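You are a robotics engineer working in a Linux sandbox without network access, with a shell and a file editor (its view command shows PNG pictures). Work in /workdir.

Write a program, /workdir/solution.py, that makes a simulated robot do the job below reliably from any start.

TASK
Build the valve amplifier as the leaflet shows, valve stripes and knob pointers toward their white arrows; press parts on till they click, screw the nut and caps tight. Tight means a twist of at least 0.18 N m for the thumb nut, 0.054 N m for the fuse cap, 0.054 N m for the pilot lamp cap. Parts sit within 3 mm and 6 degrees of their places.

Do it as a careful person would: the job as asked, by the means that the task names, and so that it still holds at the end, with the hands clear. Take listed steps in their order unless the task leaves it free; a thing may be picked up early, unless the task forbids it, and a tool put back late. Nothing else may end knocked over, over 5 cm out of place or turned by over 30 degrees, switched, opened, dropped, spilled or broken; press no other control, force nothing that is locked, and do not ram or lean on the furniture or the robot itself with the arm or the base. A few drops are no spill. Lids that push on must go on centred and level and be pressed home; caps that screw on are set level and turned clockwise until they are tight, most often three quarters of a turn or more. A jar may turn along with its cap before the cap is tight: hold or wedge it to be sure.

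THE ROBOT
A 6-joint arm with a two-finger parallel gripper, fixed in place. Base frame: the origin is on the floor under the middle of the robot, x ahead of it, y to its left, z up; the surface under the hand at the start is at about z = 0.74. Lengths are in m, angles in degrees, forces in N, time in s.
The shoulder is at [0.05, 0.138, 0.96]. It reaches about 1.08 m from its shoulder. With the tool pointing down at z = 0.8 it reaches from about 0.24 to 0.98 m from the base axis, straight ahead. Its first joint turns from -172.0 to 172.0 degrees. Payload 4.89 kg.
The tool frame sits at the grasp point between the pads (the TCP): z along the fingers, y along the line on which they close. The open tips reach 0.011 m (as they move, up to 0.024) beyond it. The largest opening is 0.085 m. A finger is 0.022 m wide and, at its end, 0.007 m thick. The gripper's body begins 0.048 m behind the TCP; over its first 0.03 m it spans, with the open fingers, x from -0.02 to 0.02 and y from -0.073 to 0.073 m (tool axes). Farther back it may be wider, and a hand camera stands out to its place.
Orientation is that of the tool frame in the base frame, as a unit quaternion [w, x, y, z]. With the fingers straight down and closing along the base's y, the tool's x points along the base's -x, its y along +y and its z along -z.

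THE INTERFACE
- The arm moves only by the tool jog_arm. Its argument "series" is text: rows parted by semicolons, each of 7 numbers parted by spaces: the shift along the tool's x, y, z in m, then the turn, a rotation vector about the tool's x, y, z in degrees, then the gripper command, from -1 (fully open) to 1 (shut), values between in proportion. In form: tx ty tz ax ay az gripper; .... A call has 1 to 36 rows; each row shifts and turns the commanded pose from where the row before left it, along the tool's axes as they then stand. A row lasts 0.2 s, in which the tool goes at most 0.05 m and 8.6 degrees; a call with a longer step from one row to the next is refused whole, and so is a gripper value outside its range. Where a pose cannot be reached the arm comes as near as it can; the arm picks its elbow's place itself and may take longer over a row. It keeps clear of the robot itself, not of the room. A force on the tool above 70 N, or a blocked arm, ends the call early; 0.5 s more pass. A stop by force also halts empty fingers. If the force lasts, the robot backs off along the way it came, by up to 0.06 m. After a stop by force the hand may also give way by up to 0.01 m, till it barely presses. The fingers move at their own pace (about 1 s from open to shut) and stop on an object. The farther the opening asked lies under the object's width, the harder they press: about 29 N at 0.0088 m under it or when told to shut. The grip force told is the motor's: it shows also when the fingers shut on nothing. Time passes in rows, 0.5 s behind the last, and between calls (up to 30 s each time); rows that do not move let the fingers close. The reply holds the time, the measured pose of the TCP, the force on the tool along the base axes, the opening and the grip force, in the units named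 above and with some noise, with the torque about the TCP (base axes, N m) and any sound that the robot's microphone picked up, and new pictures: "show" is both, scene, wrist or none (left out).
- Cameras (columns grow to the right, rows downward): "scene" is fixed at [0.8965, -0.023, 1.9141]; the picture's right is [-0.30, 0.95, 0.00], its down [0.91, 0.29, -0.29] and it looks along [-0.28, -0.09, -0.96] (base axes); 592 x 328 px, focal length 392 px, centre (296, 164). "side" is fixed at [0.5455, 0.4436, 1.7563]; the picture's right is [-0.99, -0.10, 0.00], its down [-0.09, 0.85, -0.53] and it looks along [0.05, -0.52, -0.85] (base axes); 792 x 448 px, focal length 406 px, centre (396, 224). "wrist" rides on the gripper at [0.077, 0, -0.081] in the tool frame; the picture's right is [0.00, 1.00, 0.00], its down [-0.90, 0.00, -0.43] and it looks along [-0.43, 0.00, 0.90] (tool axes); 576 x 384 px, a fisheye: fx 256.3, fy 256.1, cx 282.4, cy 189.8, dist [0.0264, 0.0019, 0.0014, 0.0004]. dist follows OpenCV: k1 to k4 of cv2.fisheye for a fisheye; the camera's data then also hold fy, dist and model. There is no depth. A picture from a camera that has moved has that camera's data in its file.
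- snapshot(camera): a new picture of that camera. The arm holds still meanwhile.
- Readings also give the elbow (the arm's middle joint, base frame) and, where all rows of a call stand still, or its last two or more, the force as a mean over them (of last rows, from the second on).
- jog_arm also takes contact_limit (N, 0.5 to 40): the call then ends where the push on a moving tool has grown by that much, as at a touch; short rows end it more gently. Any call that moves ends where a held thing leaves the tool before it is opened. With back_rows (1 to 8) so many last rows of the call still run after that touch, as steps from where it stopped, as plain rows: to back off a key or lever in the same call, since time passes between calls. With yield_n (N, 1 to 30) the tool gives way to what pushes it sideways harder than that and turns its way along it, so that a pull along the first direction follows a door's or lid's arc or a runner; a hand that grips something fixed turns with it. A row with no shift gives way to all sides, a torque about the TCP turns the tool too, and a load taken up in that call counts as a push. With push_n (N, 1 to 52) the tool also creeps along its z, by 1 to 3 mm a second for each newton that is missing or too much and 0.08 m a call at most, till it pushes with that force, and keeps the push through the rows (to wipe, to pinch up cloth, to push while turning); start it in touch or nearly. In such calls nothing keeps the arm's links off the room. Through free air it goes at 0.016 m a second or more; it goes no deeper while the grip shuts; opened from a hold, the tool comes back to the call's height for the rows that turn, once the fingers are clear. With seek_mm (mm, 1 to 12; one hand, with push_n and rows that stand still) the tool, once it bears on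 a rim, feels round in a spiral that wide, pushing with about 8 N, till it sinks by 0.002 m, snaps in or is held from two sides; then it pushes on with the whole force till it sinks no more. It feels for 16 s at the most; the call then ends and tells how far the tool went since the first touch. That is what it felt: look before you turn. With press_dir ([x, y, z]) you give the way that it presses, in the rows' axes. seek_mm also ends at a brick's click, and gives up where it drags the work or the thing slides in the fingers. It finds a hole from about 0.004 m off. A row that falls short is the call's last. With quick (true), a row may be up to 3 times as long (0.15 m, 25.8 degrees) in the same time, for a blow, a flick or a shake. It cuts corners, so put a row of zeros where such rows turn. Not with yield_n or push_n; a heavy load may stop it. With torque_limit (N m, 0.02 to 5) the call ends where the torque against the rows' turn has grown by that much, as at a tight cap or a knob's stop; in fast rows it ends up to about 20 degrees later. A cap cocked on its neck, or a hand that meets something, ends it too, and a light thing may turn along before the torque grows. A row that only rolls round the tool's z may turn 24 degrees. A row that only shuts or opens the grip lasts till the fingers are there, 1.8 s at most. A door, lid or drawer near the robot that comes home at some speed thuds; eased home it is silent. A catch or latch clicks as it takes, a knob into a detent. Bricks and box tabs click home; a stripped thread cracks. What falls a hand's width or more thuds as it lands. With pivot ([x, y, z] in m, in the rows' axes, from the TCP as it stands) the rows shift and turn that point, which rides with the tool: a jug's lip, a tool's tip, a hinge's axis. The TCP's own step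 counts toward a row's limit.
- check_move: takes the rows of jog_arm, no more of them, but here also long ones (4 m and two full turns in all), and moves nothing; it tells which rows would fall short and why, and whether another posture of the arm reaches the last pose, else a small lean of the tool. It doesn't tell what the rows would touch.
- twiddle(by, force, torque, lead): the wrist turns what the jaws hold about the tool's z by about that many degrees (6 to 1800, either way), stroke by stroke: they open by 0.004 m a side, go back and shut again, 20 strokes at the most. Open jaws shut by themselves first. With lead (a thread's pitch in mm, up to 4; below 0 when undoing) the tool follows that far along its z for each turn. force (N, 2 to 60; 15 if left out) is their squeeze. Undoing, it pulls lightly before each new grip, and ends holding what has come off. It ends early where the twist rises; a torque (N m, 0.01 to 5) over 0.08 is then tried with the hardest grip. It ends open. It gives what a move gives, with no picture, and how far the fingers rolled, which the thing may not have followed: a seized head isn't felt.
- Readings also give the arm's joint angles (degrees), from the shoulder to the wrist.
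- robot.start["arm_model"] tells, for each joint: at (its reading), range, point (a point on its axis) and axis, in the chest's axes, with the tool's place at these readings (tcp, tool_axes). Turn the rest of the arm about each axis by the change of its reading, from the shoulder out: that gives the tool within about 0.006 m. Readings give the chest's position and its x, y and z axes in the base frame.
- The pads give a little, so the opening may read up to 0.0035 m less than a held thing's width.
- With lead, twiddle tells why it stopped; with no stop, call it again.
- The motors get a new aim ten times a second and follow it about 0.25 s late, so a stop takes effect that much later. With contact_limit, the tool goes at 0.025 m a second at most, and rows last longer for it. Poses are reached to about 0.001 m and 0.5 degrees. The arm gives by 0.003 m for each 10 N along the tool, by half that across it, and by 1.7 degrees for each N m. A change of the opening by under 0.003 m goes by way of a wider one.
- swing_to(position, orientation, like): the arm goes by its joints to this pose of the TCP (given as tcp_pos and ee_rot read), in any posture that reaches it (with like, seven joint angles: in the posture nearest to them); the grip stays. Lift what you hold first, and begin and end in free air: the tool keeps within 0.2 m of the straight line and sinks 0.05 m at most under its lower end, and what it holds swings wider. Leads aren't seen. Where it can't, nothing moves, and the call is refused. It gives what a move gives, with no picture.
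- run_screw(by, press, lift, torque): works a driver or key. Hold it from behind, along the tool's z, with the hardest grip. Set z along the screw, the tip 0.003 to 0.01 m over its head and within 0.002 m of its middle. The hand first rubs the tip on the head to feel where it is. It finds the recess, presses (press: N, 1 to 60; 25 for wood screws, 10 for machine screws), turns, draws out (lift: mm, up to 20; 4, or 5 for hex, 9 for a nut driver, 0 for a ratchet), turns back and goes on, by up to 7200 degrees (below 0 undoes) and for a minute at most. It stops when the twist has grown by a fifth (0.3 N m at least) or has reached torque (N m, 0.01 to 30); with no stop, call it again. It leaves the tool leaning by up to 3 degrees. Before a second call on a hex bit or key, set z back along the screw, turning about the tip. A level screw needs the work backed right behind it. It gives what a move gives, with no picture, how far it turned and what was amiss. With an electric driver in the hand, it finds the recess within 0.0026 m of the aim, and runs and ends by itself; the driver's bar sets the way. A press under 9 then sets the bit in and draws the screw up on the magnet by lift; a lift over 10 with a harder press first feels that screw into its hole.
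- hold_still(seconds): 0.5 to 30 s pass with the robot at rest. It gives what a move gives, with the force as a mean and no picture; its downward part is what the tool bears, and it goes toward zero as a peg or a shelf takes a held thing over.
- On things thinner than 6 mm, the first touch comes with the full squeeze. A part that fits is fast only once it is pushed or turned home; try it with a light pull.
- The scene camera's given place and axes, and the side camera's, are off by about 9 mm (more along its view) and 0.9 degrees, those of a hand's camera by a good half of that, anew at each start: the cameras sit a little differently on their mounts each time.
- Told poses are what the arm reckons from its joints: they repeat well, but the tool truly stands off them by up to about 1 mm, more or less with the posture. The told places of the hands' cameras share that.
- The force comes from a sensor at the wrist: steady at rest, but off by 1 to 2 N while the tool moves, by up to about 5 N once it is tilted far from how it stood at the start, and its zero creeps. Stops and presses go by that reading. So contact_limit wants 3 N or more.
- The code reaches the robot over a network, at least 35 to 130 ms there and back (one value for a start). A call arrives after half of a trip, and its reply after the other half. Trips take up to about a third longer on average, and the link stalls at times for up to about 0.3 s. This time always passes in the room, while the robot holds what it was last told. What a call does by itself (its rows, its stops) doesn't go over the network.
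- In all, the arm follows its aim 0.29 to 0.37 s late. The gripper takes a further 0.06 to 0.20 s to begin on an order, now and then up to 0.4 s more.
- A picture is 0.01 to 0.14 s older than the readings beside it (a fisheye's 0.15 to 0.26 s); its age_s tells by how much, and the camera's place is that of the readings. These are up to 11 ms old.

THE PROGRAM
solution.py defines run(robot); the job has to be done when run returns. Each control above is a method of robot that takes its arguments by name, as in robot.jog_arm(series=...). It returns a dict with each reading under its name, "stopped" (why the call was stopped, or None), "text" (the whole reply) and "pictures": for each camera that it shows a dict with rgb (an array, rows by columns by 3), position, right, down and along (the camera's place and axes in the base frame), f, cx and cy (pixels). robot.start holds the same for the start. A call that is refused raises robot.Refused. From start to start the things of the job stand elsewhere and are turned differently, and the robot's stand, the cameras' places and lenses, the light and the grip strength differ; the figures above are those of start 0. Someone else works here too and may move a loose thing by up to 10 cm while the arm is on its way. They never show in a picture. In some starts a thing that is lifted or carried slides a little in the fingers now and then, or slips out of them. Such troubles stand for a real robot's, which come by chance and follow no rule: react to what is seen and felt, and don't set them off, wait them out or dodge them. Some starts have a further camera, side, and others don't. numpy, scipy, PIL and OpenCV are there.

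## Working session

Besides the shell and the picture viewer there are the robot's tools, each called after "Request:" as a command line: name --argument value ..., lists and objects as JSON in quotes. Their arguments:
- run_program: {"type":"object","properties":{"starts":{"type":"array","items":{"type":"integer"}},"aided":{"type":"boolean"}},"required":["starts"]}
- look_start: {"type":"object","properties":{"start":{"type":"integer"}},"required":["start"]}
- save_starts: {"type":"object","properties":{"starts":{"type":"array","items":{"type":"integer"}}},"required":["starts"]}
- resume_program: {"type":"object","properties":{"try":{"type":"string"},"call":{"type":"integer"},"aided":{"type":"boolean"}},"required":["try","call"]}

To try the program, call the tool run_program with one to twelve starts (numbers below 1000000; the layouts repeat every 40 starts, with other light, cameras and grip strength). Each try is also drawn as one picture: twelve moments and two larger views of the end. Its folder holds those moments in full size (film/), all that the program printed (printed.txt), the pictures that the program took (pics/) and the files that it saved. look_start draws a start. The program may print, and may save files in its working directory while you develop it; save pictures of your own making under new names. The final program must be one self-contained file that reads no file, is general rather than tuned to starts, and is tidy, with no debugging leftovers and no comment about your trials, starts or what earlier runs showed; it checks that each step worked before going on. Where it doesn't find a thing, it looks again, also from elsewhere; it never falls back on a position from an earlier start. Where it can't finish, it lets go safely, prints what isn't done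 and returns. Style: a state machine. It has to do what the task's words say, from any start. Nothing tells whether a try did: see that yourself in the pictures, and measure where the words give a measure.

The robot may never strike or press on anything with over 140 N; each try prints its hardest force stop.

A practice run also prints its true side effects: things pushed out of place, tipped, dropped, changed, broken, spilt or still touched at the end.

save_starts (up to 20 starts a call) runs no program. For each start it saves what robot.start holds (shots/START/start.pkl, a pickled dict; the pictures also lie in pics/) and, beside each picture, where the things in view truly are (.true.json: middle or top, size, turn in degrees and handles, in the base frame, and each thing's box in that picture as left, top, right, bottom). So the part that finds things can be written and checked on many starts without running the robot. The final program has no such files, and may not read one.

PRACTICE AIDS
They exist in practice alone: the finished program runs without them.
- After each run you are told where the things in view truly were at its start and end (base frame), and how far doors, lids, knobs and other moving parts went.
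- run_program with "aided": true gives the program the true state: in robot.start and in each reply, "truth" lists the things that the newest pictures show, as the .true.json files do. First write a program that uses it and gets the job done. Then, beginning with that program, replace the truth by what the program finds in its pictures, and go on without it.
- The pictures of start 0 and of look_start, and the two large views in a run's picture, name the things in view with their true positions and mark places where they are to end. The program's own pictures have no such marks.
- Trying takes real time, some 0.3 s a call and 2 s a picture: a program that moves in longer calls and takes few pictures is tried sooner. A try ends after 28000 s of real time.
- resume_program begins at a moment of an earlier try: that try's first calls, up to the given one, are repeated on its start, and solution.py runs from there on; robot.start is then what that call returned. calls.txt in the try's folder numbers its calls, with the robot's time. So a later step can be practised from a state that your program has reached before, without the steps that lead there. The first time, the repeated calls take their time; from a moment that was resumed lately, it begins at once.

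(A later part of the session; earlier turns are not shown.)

Request:
run_program --starts '[116,117,118,119,120,121,122,123]'

```text
start 116: the program ran to its end; ended at 1251 s after 447 calls; force stops 0; side effects: none; picture: runs/054_start116/film.png
truly, at the start (base frame, m): amplifier chassis middle [0.777, -0.012, 0.793], turned -87.0 degrees; ring transformer middle [0.726, -0.266, 0.755], turned 65.0 degrees; clamping washer middle [0.651, 0.357, 0.773], turned -95.0 degrees; fuse middle [0.645, 0.293, 0.768], turned -95.0 degrees; rectifier valve middle [0.657, 0.42, 0.802], turned -75.0 degrees; power valve middle [0.719, 0.35, 0.794], turned -110.0 degrees; power valve middle [0.725, 0.414, 0.794], turned -65.0 degrees; small valve middle [0.707, 0.223, 0.783], turned -120.0 degrees; small valve middle [0.639, 0.229, 0.783], turned -85.0 degrees; valve shield middle [0.642, -0.521, 0.772], turned -42.0 degrees; valve shield middle [0.883, -0.239, 0.772], turned 169.0 degrees; can capacitor middle [0.701, -0.423, 0.765], turned -149.0 degrees; can capacitor middle [0.723, -0.351, 0.765], turned -23.0 degrees; red knob middle [0.955, -0.258, 0.75], turned -55.0 degrees; cream knob middle [0.584, -0.332, 0.75], turned -171.0 degrees; cream knob middle [0.809, -0.457, 0.75], turned 12.0 degrees
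truly, at the end (base frame, m): amplifier chassis middle [0.775, -0.012, 0.793], turned -87.0 degrees; ring transformer middle [0.828, 0.105, 0.812], turned 80.0 degrees; clamping washer middle [0.828, 0.105, 0.828], turned -98.0 degrees; rectifier valve middle [0.84, 0.026, 0.84], turned -87.0 degrees; power valve middle [0.843, -0.049, 0.832], turned -88.0 degrees; power valve middle [0.847, -0.124, 0.832], turned -87.0 degrees; small valve middle [0.78, -0.136, 0.821], turned -86.0 degrees; small valve middle [0.776, -0.068, 0.821], turned -88.0 degrees; valve shield middle [0.776, -0.068, 0.829], turned -12.0 degrees; valve shield middle [0.78, -0.136, 0.829], turned 154.0 degrees; can capacitor middle [0.773, -0.004, 0.821], turned 149.0 degrees; can capacitor middle [0.768, 0.055, 0.821], turned 82.0 degrees; red knob middle [0.705, 0.039, 0.81], turned -87.0 degrees; cream knob middle [0.708, -0.021, 0.81], turned -87.0 degrees; cream knob middle [0.711, -0.081, 0.81], turned -87.0 degrees; black knob middle [0.714, -0.14, 0.81], turned -86.0 degrees
pick: the fingers did not close on the red knob
aim: the part has slipped out of the fingers

start 117: the program ran to its end; ended at 1155 s after 418 calls; force stops 0; side effects: none; picture: runs/054_start117/film.png
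truly, at the start (base frame, m): amplifier chassis middle [0.611, -0.211, 0.793], turned -93.0 degrees; ring transformer middle [0.482, -0.443, 0.755], turned 66.0 degrees; clamping washer middle [0.441, 0.154, 0.773], turned -106.0 degrees; rectifier valve middle [0.459, 0.216, 0.802], turned -86.0 degrees; power valve middle [0.506, 0.135, 0.794], turned -121.0 degrees; power valve middle [0.524, 0.196, 0.794], turned -76.0 degrees; small valve middle [0.47, 0.012, 0.783], turned -131.0 degrees; small valve middle [0.405, 0.032, 0.783], turned -96.0 degrees; valve shield middle [0.763, -0.557, 0.772], turned 157.0 degrees; valve shield middle [0.334, -0.663, 0.772], turned -13.0 degrees; can capacitor middle [0.403, -0.723, 0.765], turned 180.0 degrees; can capacitor middle [0.566, -0.73, 0.765], turned 150.0 degrees; red knob middle [0.44, -0.634, 0.75], turned 86.0 degrees; cream knob middle [0.596, -0.6, 0.75], turned -60.0 degrees; cream knob middle [0.303, -0.432, 0.75], turned 99.0 degrees; black knob middle [0.435, -0.231, 0.75], turned -144.0 degrees
truly, at the end (base frame, m): amplifier chassis middle [0.609, -0.211, 0.793], turned -93.0 degrees; ring transformer middle [0.674, -0.099, 0.812], turned -24.0 degrees; clamping washer middle [0.673, -0.099, 0.828], turned -133.0 degrees; rectifier valve middle [0.677, -0.18, 0.84], turned -94.0 degrees; power valve middle [0.673, -0.254, 0.832], turned -93.0 degrees; power valve middle [0.668, -0.329, 0.832], turned -95.0 degrees; small valve middle [0.6, -0.334, 0.821], turned -92.0 degrees; small valve middle [0.604, -0.267, 0.821], turned -92.0 degrees; valve shield middle [0.6, -0.334, 0.829], turned -173.0 degrees; valve shield middle [0.604, -0.267, 0.829], turned -13.0 degrees; can capacitor middle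 [0.609, -0.143, 0.821], turned -149.0 degrees; can capacitor middle [0.607, -0.203, 0.821], turned -180.0 degrees; red knob middle [0.544, -0.152, 0.81], turned -93.0 degrees; cream knob middle [0.537, -0.272, 0.81], turned -94.0 degrees; cream knob middle [0.541, -0.212, 0.81], turned -93.0 degrees; black knob middle [0.534, -0.332, 0.81], turned -94.0 degrees
aim: the part has slipped out of the fingers

start 118: the program ran to its end; ended at 1228 s after 429 calls; force stops 0; side effects: none; picture: runs/054_start118/film.png
truly, at the start (base frame, m): amplifier chassis middle [0.6, -0.168, 0.793], turned -92.0 degrees; ring transformer middle [0.7, -0.38, 0.755], turned -88.0 degrees; clamping washer middle [0.55, 0.168, 0.773], turned -83.0 degrees; fuse middle [0.558, 0.104, 0.768], turned -83.0 degrees; rectifier valve middle [0.543, 0.231, 0.802], turned -63.0 degrees; power valve middle [0.618, 0.176, 0.794], turned -98.0 degrees; power valve middle [0.61, 0.24, 0.794], turned -53.0 degrees; small valve middle [0.633, 0.049, 0.783], turned -108.0 degrees; small valve middle [0.566, 0.041, 0.783], turned -73.0 degrees; valve shield middle [0.539, -0.438, 0.772], turned 58.0 degrees; valve shield middle [0.664, -0.661, 0.772], turned 41.0 degrees; can capacitor middle [0.561, -0.578, 0.765], turned -81.0 degrees; can capacitor middle [0.468, -0.377, 0.765], turned -13.0 degrees; red knob middle [0.685, -0.568, 0.75], turned -45.0 degrees; cream knob middle [0.385, -0.079, 0.75], turned 75.0 degrees; cream knob middle [0.463, -0.608, 0.75], turned 61.0 degrees
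truly, at the end (base frame, m): amplifier chassis middle [0.599, -0.168, 0.793], turned -92.0 degrees; ring transformer middle [0.661, -0.055, 0.812], turned 166.0 degrees; clamping washer middle [0.66, -0.054, 0.828], turned -72.0 degrees; rectifier valve middle [0.666, -0.135, 0.84], turned -88.0 degrees; power valve middle [0.664, -0.21, 0.832], turned -91.0 degrees; power valve middle [0.662, -0.285, 0.832], turned -91.0 degrees; small valve middle [0.593, -0.292, 0.821], turned -91.0 degrees; small valve middle [0.595, -0.224, 0.821], turned -91.0 degrees; valve shield middle [0.595, -0.224, 0.829], turned 73.0 degrees; valve shield middle [0.593, -0.292, 0.829], turned 56.0 degrees; can capacitor middle [0.597, -0.16, 0.821], turned -96.0 degrees; can capacitor middle [0.597, -0.1, 0.821], turned 122.0 degrees; red knob middle [0.533, -0.111, 0.81], turned -92.0 degrees; cream knob middle [0.531, -0.171, 0.81], turned -91.0 degrees; cream knob middle [0.529, -0.231, 0.81], turned -92.0 degrees; black knob middle [0.527, -0.291, 0.81], turned -91.0 degrees
aim: the part has slipped out of the fingers
aim: the part has slipped out of the fingers

start 119: the program ran to its end; ended at 1101 s after 408 calls; force stops 0; side effects: none; picture: runs/054_start119/film.png
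truly, at the start (base frame, m): amplifier chassis middle [0.689, -0.021, 0.793], turned -91.0 degrees; ring transformer middle [0.792, -0.485, 0.755], turned -80.0 degrees; clamping washer middle [0.654, 0.337, 0.773], turned -75.0 degrees; fuse middle [0.671, 0.275, 0.768], turned -75.0 degrees; rectifier valve middle [0.638, 0.399, 0.802], turned -55.0 degrees; power valve middle [0.72, 0.355, 0.794], turned -90.0 degrees; power valve middle [0.703, 0.417, 0.794], turned -45.0 degrees; small valve middle [0.754, 0.232, 0.783], turned -100.0 degrees; small valve middle [0.688, 0.214, 0.783], turned -65.0 degrees; valve shield middle [0.613, -0.248, 0.772], turned -23.0 degrees; valve shield middle [0.505, -0.35, 0.772], turned -43.0 degrees; can capacitor middle [0.61, -0.48, 0.765], turned 103.0 degrees; can capacitor middle [0.786, -0.235, 0.765], turned -132.0 degrees; red knob middle [0.43, -0.403, 0.75], turned 37.0 degrees; cream knob middle [0.499, -0.199, 0.75], turned 52.0 degrees; cream knob middle [0.512, -0.258, 0.75], turned -103.0 degrees
truly, at the end (base frame, m): amplifier chassis middle [0.688, -0.021, 0.793], turned -91.0 degrees; ring transformer middle [0.747, 0.093, 0.812], turned 176.0 degrees; clamping washer middle [0.747, 0.094, 0.828], turned -62.0 degrees; fuse middle [0.675, 0.109, 0.814], turned -105.0 degrees; rectifier valve middle [0.754, 0.013, 0.84], turned -91.0 degrees; power valve middle [0.753, -0.062, 0.832], turned -90.0 degrees; power valve middle [0.752, -0.137, 0.832], turned -90.0 degrees; small valve middle [0.684, -0.145, 0.821], turned -89.0 degrees; small valve middle [0.685, -0.077, 0.821], turned -91.0 degrees; valve shield middle [0.684, -0.145, 0.829], turned -8.0 degrees; valve shield middle [0.685, -0.077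, 0.829], turned -28.0 degrees; can capacitor middle [0.684, 0.047, 0.821], turned 103.0 degrees; can capacitor middle [0.686, -0.013, 0.821], turned -147.0 degrees; red knob middle [0.62, 0.035, 0.81], turned -90.0 degrees; cream knob middle [0.619, -0.025, 0.81], turned -90.0 degrees; cream knob middle [0.619, -0.085, 0.81], turned -91.0 degrees

start 120: the program ran to its end; ended at 1160 s after 411 calls; force stops 0; side effects: none; picture: runs/054_start120/film.png
truly, at the start (base frame, m): amplifier chassis middle [0.706, -0.184, 0.793], turned -91.0 degrees; ring transformer middle [0.738, -0.428, 0.755], turned -68.0 degrees; clamping washer middle [0.543, 0.208, 0.773], turned -110.0 degrees; rectifier valve middle [0.565, 0.268, 0.802], turned -90.0 degrees; power valve middle [0.607, 0.185, 0.794], turned -125.0 degrees; power valve middle [0.628, 0.245, 0.794], turned -80.0 degrees; small valve middle [0.563, 0.064, 0.783], turned -135.0 degrees; small valve middle [0.499, 0.088, 0.783], turned -100.0 degrees; valve shield middle [0.541, -0.336, 0.772], turned 13.0 degrees; valve shield middle [0.694, -0.592, 0.772], turned -158.0 degrees; can capacitor middle [0.758, -0.607, 0.765], turned 66.0 degrees; can capacitor middle [0.837, -0.485, 0.765], turned -8.0 degrees; red knob middle [0.551, -0.536, 0.75], turned 139.0 degrees; cream knob middle [0.886, -0.644, 0.75], turned -81.0 degrees; cream knob middle [0.443, -0.564, 0.75], turned 98.0 degrees; black knob middle [0.632, -0.61, 0.75], turned -25.0 degrees
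truly, at the end (base frame, m): amplifier chassis middle [0.705, -0.184, 0.793], turned -91.0 degrees; ring transformer middle [0.765, -0.07, 0.812], turned -172.0 degrees; clamping washer middle [0.763, -0.069, 0.828], turned -136.0 degrees; rectifier valve middle [0.771, -0.149, 0.84], turned -91.0 degrees; power valve middle [0.77, -0.224, 0.832], turned -90.0 degrees; power valve middle [0.77, -0.299, 0.832], turned -90.0 degrees; small valve middle [0.702, -0.308, 0.821], turned -90.0 degrees; small valve middle [0.702, -0.24, 0.821], turned -90.0 degrees; valve shield middle [0.702, -0.24, 0.829], turned 43.0 degrees; valve shield middle [0.702, -0.308, 0.829], turned -157.0 degrees; can capacitor middle [0.703, -0.176, 0.821], turned 81.0 degrees; can capacitor middle [0.702, -0.116, 0.821], turned 113.0 degrees; red knob middle [0.637, -0.128, 0.81], turned -90.0 degrees; cream knob middle [0.636, -0.248, 0.81], turned -91.0 degrees; cream knob middle [0.637, -0.188, 0.81], turned -90.0 degrees; black knob middle [0.636, -0.308, 0.81], turned -91.0 degrees

start 121: the program ran to its end; ended at 1253 s after 446 calls; force stops 0; side effects: none; picture: runs/054_start121/film.png
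truly, at the start (base frame, m): amplifier chassis middle [0.721, 0.012, 0.793], turned 170.0 degrees; ring transformer middle [0.787, -0.233, 0.755], turned -99.0 degrees; clamping washer middle [0.665, 0.357, 0.773], turned -108.0 degrees; fuse middle [0.645, 0.296, 0.768], turned -108.0 degrees; rectifier valve middle [0.685, 0.418, 0.802], turned -88.0 degrees; power valve middle [0.73, 0.336, 0.794], turned -123.0 degrees; power valve middle [0.749, 0.397, 0.794], turned -78.0 degrees; small valve middle [0.69, 0.215, 0.783], turned -133.0 degrees; small valve middle [0.625, 0.235, 0.783], turned -98.0 degrees; valve shield middle [0.956, -0.534, 0.772], turned -173.0 degrees; valve shield middle [0.66, -0.36, 0.772], turned 108.0 degrees; can capacitor middle [0.704, -0.451, 0.765], turned 61.0 degrees; can capacitor middle [0.757, -0.533, 0.765], turned 45.0 degrees; red knob middle [0.635, -0.205, 0.75], turned 62.0 degrees; cream knob middle [0.886, -0.177, 0.75], turned 104.0 degrees; cream knob middle [0.803, -0.33, 0.75], turned -19.0 degrees
truly, at the end (base frame, m): amplifier chassis middle [0.72, 0.012, 0.793], turned 170.0 degrees; ring transformer middle [0.823, -0.066, 0.812], turned -173.0 degrees; clamping washer middle [0.823, -0.066, 0.828], turned -104.0 degrees; fuse middle [0.851, 0.002, 0.814], turned -123.0 degrees; rectifier valve middle [0.743, -0.059, 0.84], turned 168.0 degrees; power valve middle [0.669, -0.045, 0.832], turned 170.0 degrees; power valve middle [0.596, -0.032, 0.832], turned 169.0 degrees; small valve middle [0.599, 0.036, 0.821], turned 170.0 degrees; small valve middle [0.666, 0.024, 0.821], turned 169.0 degrees; valve shield middle [0.599, 0.036, 0.829], turned -159.0 degrees; valve shield middle [0.666, 0.024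, 0.829], turned 108.0 degrees; can capacitor middle [0.788, 0.004, 0.821], turned 46.0 degrees; can capacitor middle [0.729, 0.013, 0.821], turned 44.0 degrees; red knob middle [0.787, 0.069, 0.81], turned 171.0 degrees; cream knob middle [0.728, 0.08, 0.81], turned 170.0 degrees; cream knob middle [0.669, 0.091, 0.81], turned 169.0 degrees
pick: the fingers did not close on the cream knob

start 122: the program ran to its end; ended at 1286 s after 462 calls; force stops 0; side effects: none; picture: runs/054_start122/film.png
truly, at the start (base frame, m): amplifier chassis middle [0.711, -0.056, 0.793], turned -87.0 degrees; ring transformer middle [0.87, -0.381, 0.755], turned 174.0 degrees; clamping washer middle [0.727, 0.28, 0.773], turned -80.0 degrees; fuse middle [0.739, 0.217, 0.768], turned -80.0 degrees; rectifier valve middle [0.715, 0.343, 0.802], turned -60.0 degrees; power valve middle [0.794, 0.292, 0.794], turned -95.0 degrees; power valve middle [0.782, 0.355, 0.794], turned -50.0 degrees; small valve middle [0.817, 0.166, 0.783], turned -105.0 degrees; small valve middle [0.75, 0.154, 0.783], turned -70.0 degrees; valve shield middle [0.852, -0.554, 0.772], turned -157.0 degrees; valve shield middle [0.814, -0.293, 0.772], turned 151.0 degrees; can capacitor middle [0.486, -0.53, 0.765], turned 80.0 degrees; can capacitor middle [0.632, -0.583, 0.765], turned 132.0 degrees; red knob middle [0.739, -0.428, 0.75], turned -141.0 degrees; cream knob middle [0.485, -0.219, 0.75], turned 121.0 degrees; cream knob middle [0.622, -0.344, 0.75], turned -132.0 degrees
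truly, at the end (base frame, m): amplifier chassis middle [0.71, -0.056, 0.793], turned -87.0 degrees; ring transformer middle [0.763, 0.061, 0.812], turned 72.0 degrees; clamping washer middle [0.763, 0.061, 0.828], turned -53.0 degrees; fuse middle [0.69, 0.073, 0.814], turned -79.0 degrees; rectifier valve middle [0.774, -0.018, 0.84], turned -88.0 degrees; power valve middle [0.778, -0.093, 0.832], turned -87.0 degrees; power valve middle [0.781, -0.168, 0.832], turned -87.0 degrees; small valve middle [0.714, -0.18, 0.821], turned -86.0 degrees; small valve middle [0.711, -0.112, 0.821], turned -87.0 degrees; valve shield middle [0.714, -0.18, 0.829], turned 158.0 degrees; valve shield middle [0.711, -0.112, 0.829], turned 166.0 degrees; can capacitor middle [0.703, 0.012, 0.821], turned 82.0 degrees; can capacitor middle [0.708, -0.048, 0.821], turned 162.0 degrees; red knob middle [0.64, -0.004, 0.81], turned -88.0 degrees; cream knob middle [0.642, -0.064, 0.81], turned -86.0 degrees; cream knob middle [0.645, -0.124, 0.81], turned -87.0 degrees
aim: the part has slipped out of the fingers
aim: the part has slipped out of the fingers

start 123: the program ran to its end; ended at 1144 s after 414 calls; force stops 0; side effects: none; picture: runs/054_start123/film.png
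truly, at the start (base frame, m): amplifier chassis middle [0.665, -0.164, 0.793], turned -91.0 degrees; ring transformer middle [0.768, -0.475, 0.755], turned 86.0 degrees; clamping washer middle [0.55, 0.175, 0.773], turned -72.0 degrees; fuse middle [0.571, 0.114, 0.768], turned -72.0 degrees; rectifier valve middle [0.53, 0.235, 0.802], turned -52.0 degrees; power valve middle [0.615, 0.196, 0.794], turned -87.0 degrees; power valve middle [0.595, 0.257, 0.794], turned -42.0 degrees; small valve middle [0.655, 0.075, 0.783], turned -97.0 degrees; small valve middle [0.591, 0.053, 0.783], turned -62.0 degrees; valve shield middle [0.485, -0.456, 0.772], turned 33.0 degrees; valve shield middle [0.718, -0.575, 0.772], turned 92.0 degrees; can capacitor middle [0.718, -0.394, 0.765], turned -173.0 degrees; can capacitor middle [0.604, -0.411, 0.765], turned 90.0 degrees; red knob middle [0.584, -0.594, 0.75], turned -28.0 degrees; cream knob middle [0.465, -0.676, 0.75], turned -7.0 degrees; cream knob middle [0.493, -0.369, 0.75], turned -83.0 degrees
truly, at the end (base frame, m): amplifier chassis middle [0.664, -0.164, 0.793], turned -91.0 degrees; ring transformer middle [0.724, -0.049, 0.812], turned -20.0 degrees; clamping washer middle [0.724, -0.049, 0.828], turned -144.0 degrees; rectifier valve middle [0.731, -0.129, 0.84], turned -92.0 degrees; power valve middle [0.73, -0.204, 0.832], turned -90.0 degrees; power valve middle [0.729, -0.279, 0.832], turned -90.0 degrees; small valve middle [0.661, -0.288, 0.821], turned -89.0 degrees; small valve middle [0.662, -0.22, 0.821], turned -90.0 degrees; valve shield middle [0.662, -0.22, 0.829], turned 32.0 degrees; valve shield middle [0.661, -0.288, 0.829], turned 92.0 degrees; can capacitor middle [0.662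, -0.156, 0.821], turned 172.0 degrees; can capacitor middle [0.661, -0.096, 0.821], turned -135.0 degrees; red knob middle [0.597, -0.108, 0.81], turned -90.0 degrees; cream knob middle [0.596, -0.228, 0.81], turned -90.0 degrees; cream knob middle [0.596, -0.168, 0.81], turned -90.0 degrees; black knob middle [0.595, -0.288, 0.81], turned -90.0 degrees
```

```bash
cd /workdir && ls runs/054_start116 && head -3 runs/054_start116/calls.txt | cut -c1-300 && grep -h twiddle runs/054_start116/calls.txt | cut -c1-260; ls runs/054_start116/film | head -20; python3 -c "
from PIL import Image
print(Image.open('runs/054_start116/film.png').size)"
```

```text
calls.txt
film
film.png
pics
printed.txt
solution.py
1 1.7 s jog_arm
2 4.2 s jog_arm
3 5.4 s jog_arm
70 238.4 s twiddle
71 301.6 s twiddle
72 339.9 s twiddle
125 516.9 s twiddle
143 607.0 s twiddle
00_0s.png
01_35s.png
02_64s.png
03_104s.png
04_136s.png
05_171s.png
06_362s.png
07_517s.png
08_674s.png
09_841s.png
10_1039s.png
11_1251s.png
(1280, 1000)
```

View /workdir/runs/054_start116/film.png

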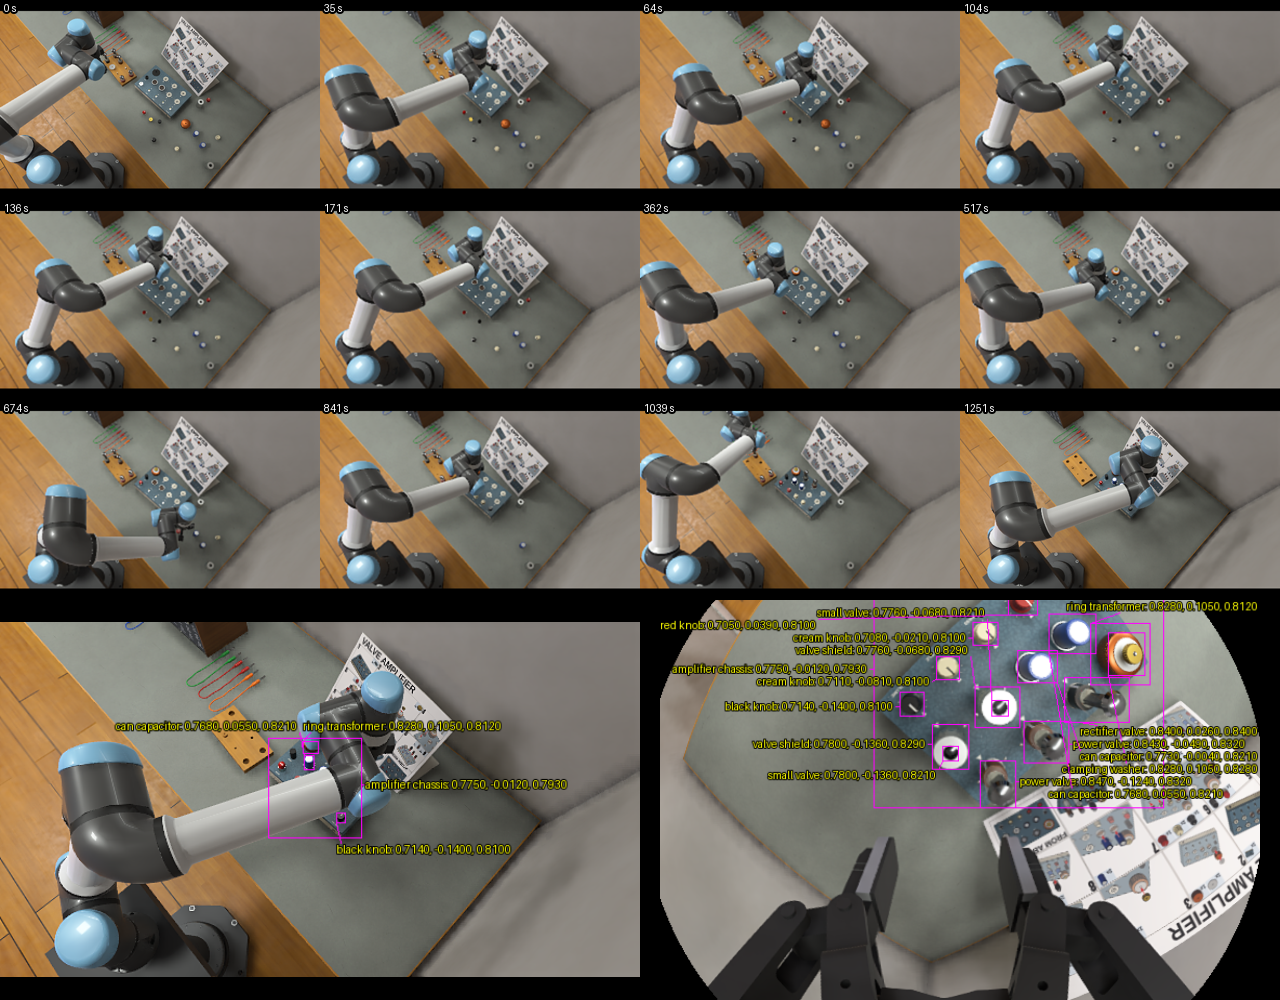

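```bash
cd /workdir && ls runs/054_start116/pics | head -8; ls runs/054_start116/pics | wc -l; for d in runs/054_start*; do echo $d $(grep twiddle $d/calls.txt | awk '{print $1}' | tr '\n' ' ') "|" $(grep -c "not done" $d/printed.txt); done; cat dev/vc.py; cat runs/054_start116/pics/$(ls runs/054_start116/pics | grep json | tail -1)
```

```text
000_scene.json
000_scene.png
000_side.json
000_side.png
000_wrist.json
000_wrist.png
003_wrist.json
003_wrist.png
198
runs/054_start116 70 71 72 125 143 | 0
runs/054_start117 75 76 77 124 138 | 0
runs/054_start118 75 76 77 123 138 | 0
runs/054_start119 84 85 86 136 154 | 0
runs/054_start120 75 76 77 124 138 | 0
runs/054_start121 76 77 78 139 155 | 0
runs/054_start122 87 88 89 143 159 | 0
runs/054_start123 69 70 71 124 140 | 0
exec(open('/workdir/dev/lib.py').read())
T=[]
for spec in sys.argv[1:]:
    run,ns=spec.split(':'); R=load_run(run)
    for n in ns.split(','):
        e=min(R,key=lambda e:abs(e['n']-int(n))); v=view_at(e); k=KINDS[e['part'][0]]; p=PP(e['part'][1])
        if e['held']: h=PP(e['held']); p=Pose(v.tool.to_world(h.at),*v.tool.angles+h.angles)
        im=overlay(v,k,p,half=50,z=1.8); im=(255*(im/255.)**0.7).astype(np.uint8)
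        cv2.putText(im,f"{run[-2:]} {e['n']} y{wrap(p.yaw):.0f} l{p.lean:.0f} T{v.tool.lean:.0f}",(2,12),0,0.42,(255,255,0),1); T.append(im)
save('a',tile(T,min(len(T),8)))
{"position": [0.7235, -0.0861, 0.9784], "right": [0.6635, 0.7482, -0.0006], "down": [0.6768, -0.5998, 0.4267], "along": [0.319, -0.2836, -0.9044], "f": 256.3, "cx": 282.4, "cy": 189.8, "fy": 256.1, "dist": [0.0264, 0.0019, 0.0014, 0.0004], "model": "fisheye", "age_s": 0.197}
```

```bash
cd /workdir && cat > dev/endpics.py <<'EOF'
import sys,glob,os,cv2,numpy as np
rows=[]
for d in sorted(glob.glob(f'/workdir/runs/{sys.argv[1]}_start*')):
    tw=[int(l.split()[0]) for l in open(d+'/calls.txt') if 'twiddle' in l]
    ends=[n for n in tw if n+1 not in tw]
    pics=sorted(int(os.path.basename(p)[:3]) for p in glob.glob(d+'/pics/*_wrist.png'))
    T=[]
    for n in ends[-3:]:
        m=next(p for p in pics if p>n)
        im=cv2.imread(f'{d}/pics/{m:03d}_wrist.png')[95:255,202:362].copy()
        cv2.putText(im,f'{d[-3:]} #{m}',(2,12),0,0.42,(0,255,255),1); T.append(im)
    while len(T)<3: T.append(np.zeros((160,160,3),np.uint8))
    rows.append(np.vstack(T))
cv2.imwrite('/workdir/v/a.png',np.hstack(rows))
E=[cv2.resize(cv2.imread(d+'/film.png')[600:1000,660:1260],(450,300)) for d in sorted(glob.glob(f'/workdir/runs/{sys.argv[1]}_start*'))]
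L=[]
for d in sorted(glob.glob(f'/workdir/runs/{sys.argv[1]}_start*')):
    p=sorted(glob.glob(d+'/pics/*_wrist.png'))[-1]
    im=cv2.imread(p)[0:300,60:510].copy(); cv2.putText(im,d[-3:],(2,14),0,0.5,(0,255,255),1); L.append(im)
while len(L)%3: L.append(np.zeros_like(L[0]))
cv2.imwrite('/workdir/v/b.png',np.vstack([np.hstack(L[i:i+3]) for i in range(0,len(L),3)]))
EOF
python3 dev/endpics.py 054
```

```text
(no output)
```

View /workdir/v/a.png

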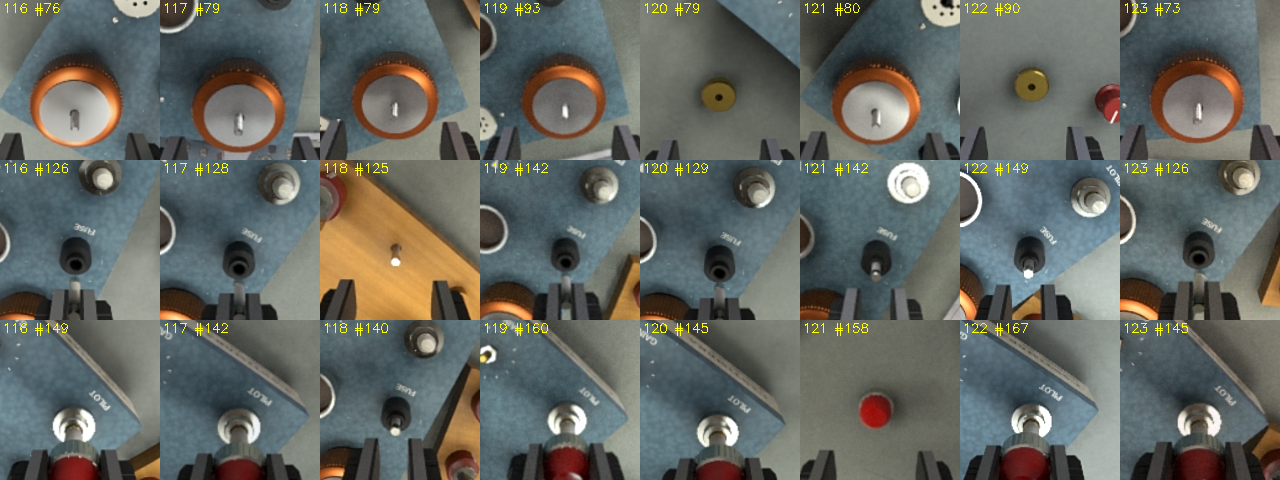

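```bash
cd /workdir && cat > dev/endpics.py <<'EOF'
# usage: endpics.py RUN start:x,y,yaw ...
import sys,glob,os,cv2,json,numpy as np
run=sys.argv[1]; cols=[]; L=[]
for spec in sys.argv[2:]:
    s,c=spec.split(':'); x,y,yaw=map(float,c.split(',')); d=f'/workdir/runs/{run}_start{s}'
    R=np.array([[np.cos(np.radians(yaw)),-np.sin(np.radians(yaw))],[np.sin(np.radians(yaw)),np.cos(np.radians(yaw))]])
    P=[]
    for p in sorted(glob.glob(d+'/pics/*_wrist.json')):
        j=json.load(open(p)); dn,al=np.array(j['down']),np.array(j['along'])
        P.append((p[:-4]+'png',np.array(j['position'])-0.077*(-0.9*dn-0.43*al)+0.081*(-0.43*dn+0.9*al)))
    T=[]
    for spot in ((-115,58),(-125,-70),(-130,-14),(125,-68)):
        at=np.array([x,y])+R@np.array(spot)/1000
        p=[p for p,t in P if np.linalg.norm(t[:2]-at)<0.012][-1]
        im=cv2.resize(cv2.imread(p)[150:270,222:342],(160,160),interpolation=cv2.INTER_CUBIC)
        cv2.putText(im,f'{s} #{os.path.basename(p)[:3]}',(2,12),0,0.42,(0,255,255),1); T.append(im)
    cols.append(np.vstack(T))
cv2.imwrite('/workdir/v/a.png',np.hstack(cols))
EOF
python3 dev/endpics.py 054 116:0.775,-0.012,-87 117:0.609,-0.211,-93 118:0.599,-0.168,-92 119:0.688,-0.021,-91 120:0.705,-0.184,-91 121:0.72,0.012,170 122:0.71,-0.056,-87 123:0.664,-0.164,-91
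```

```text
(no output)
```

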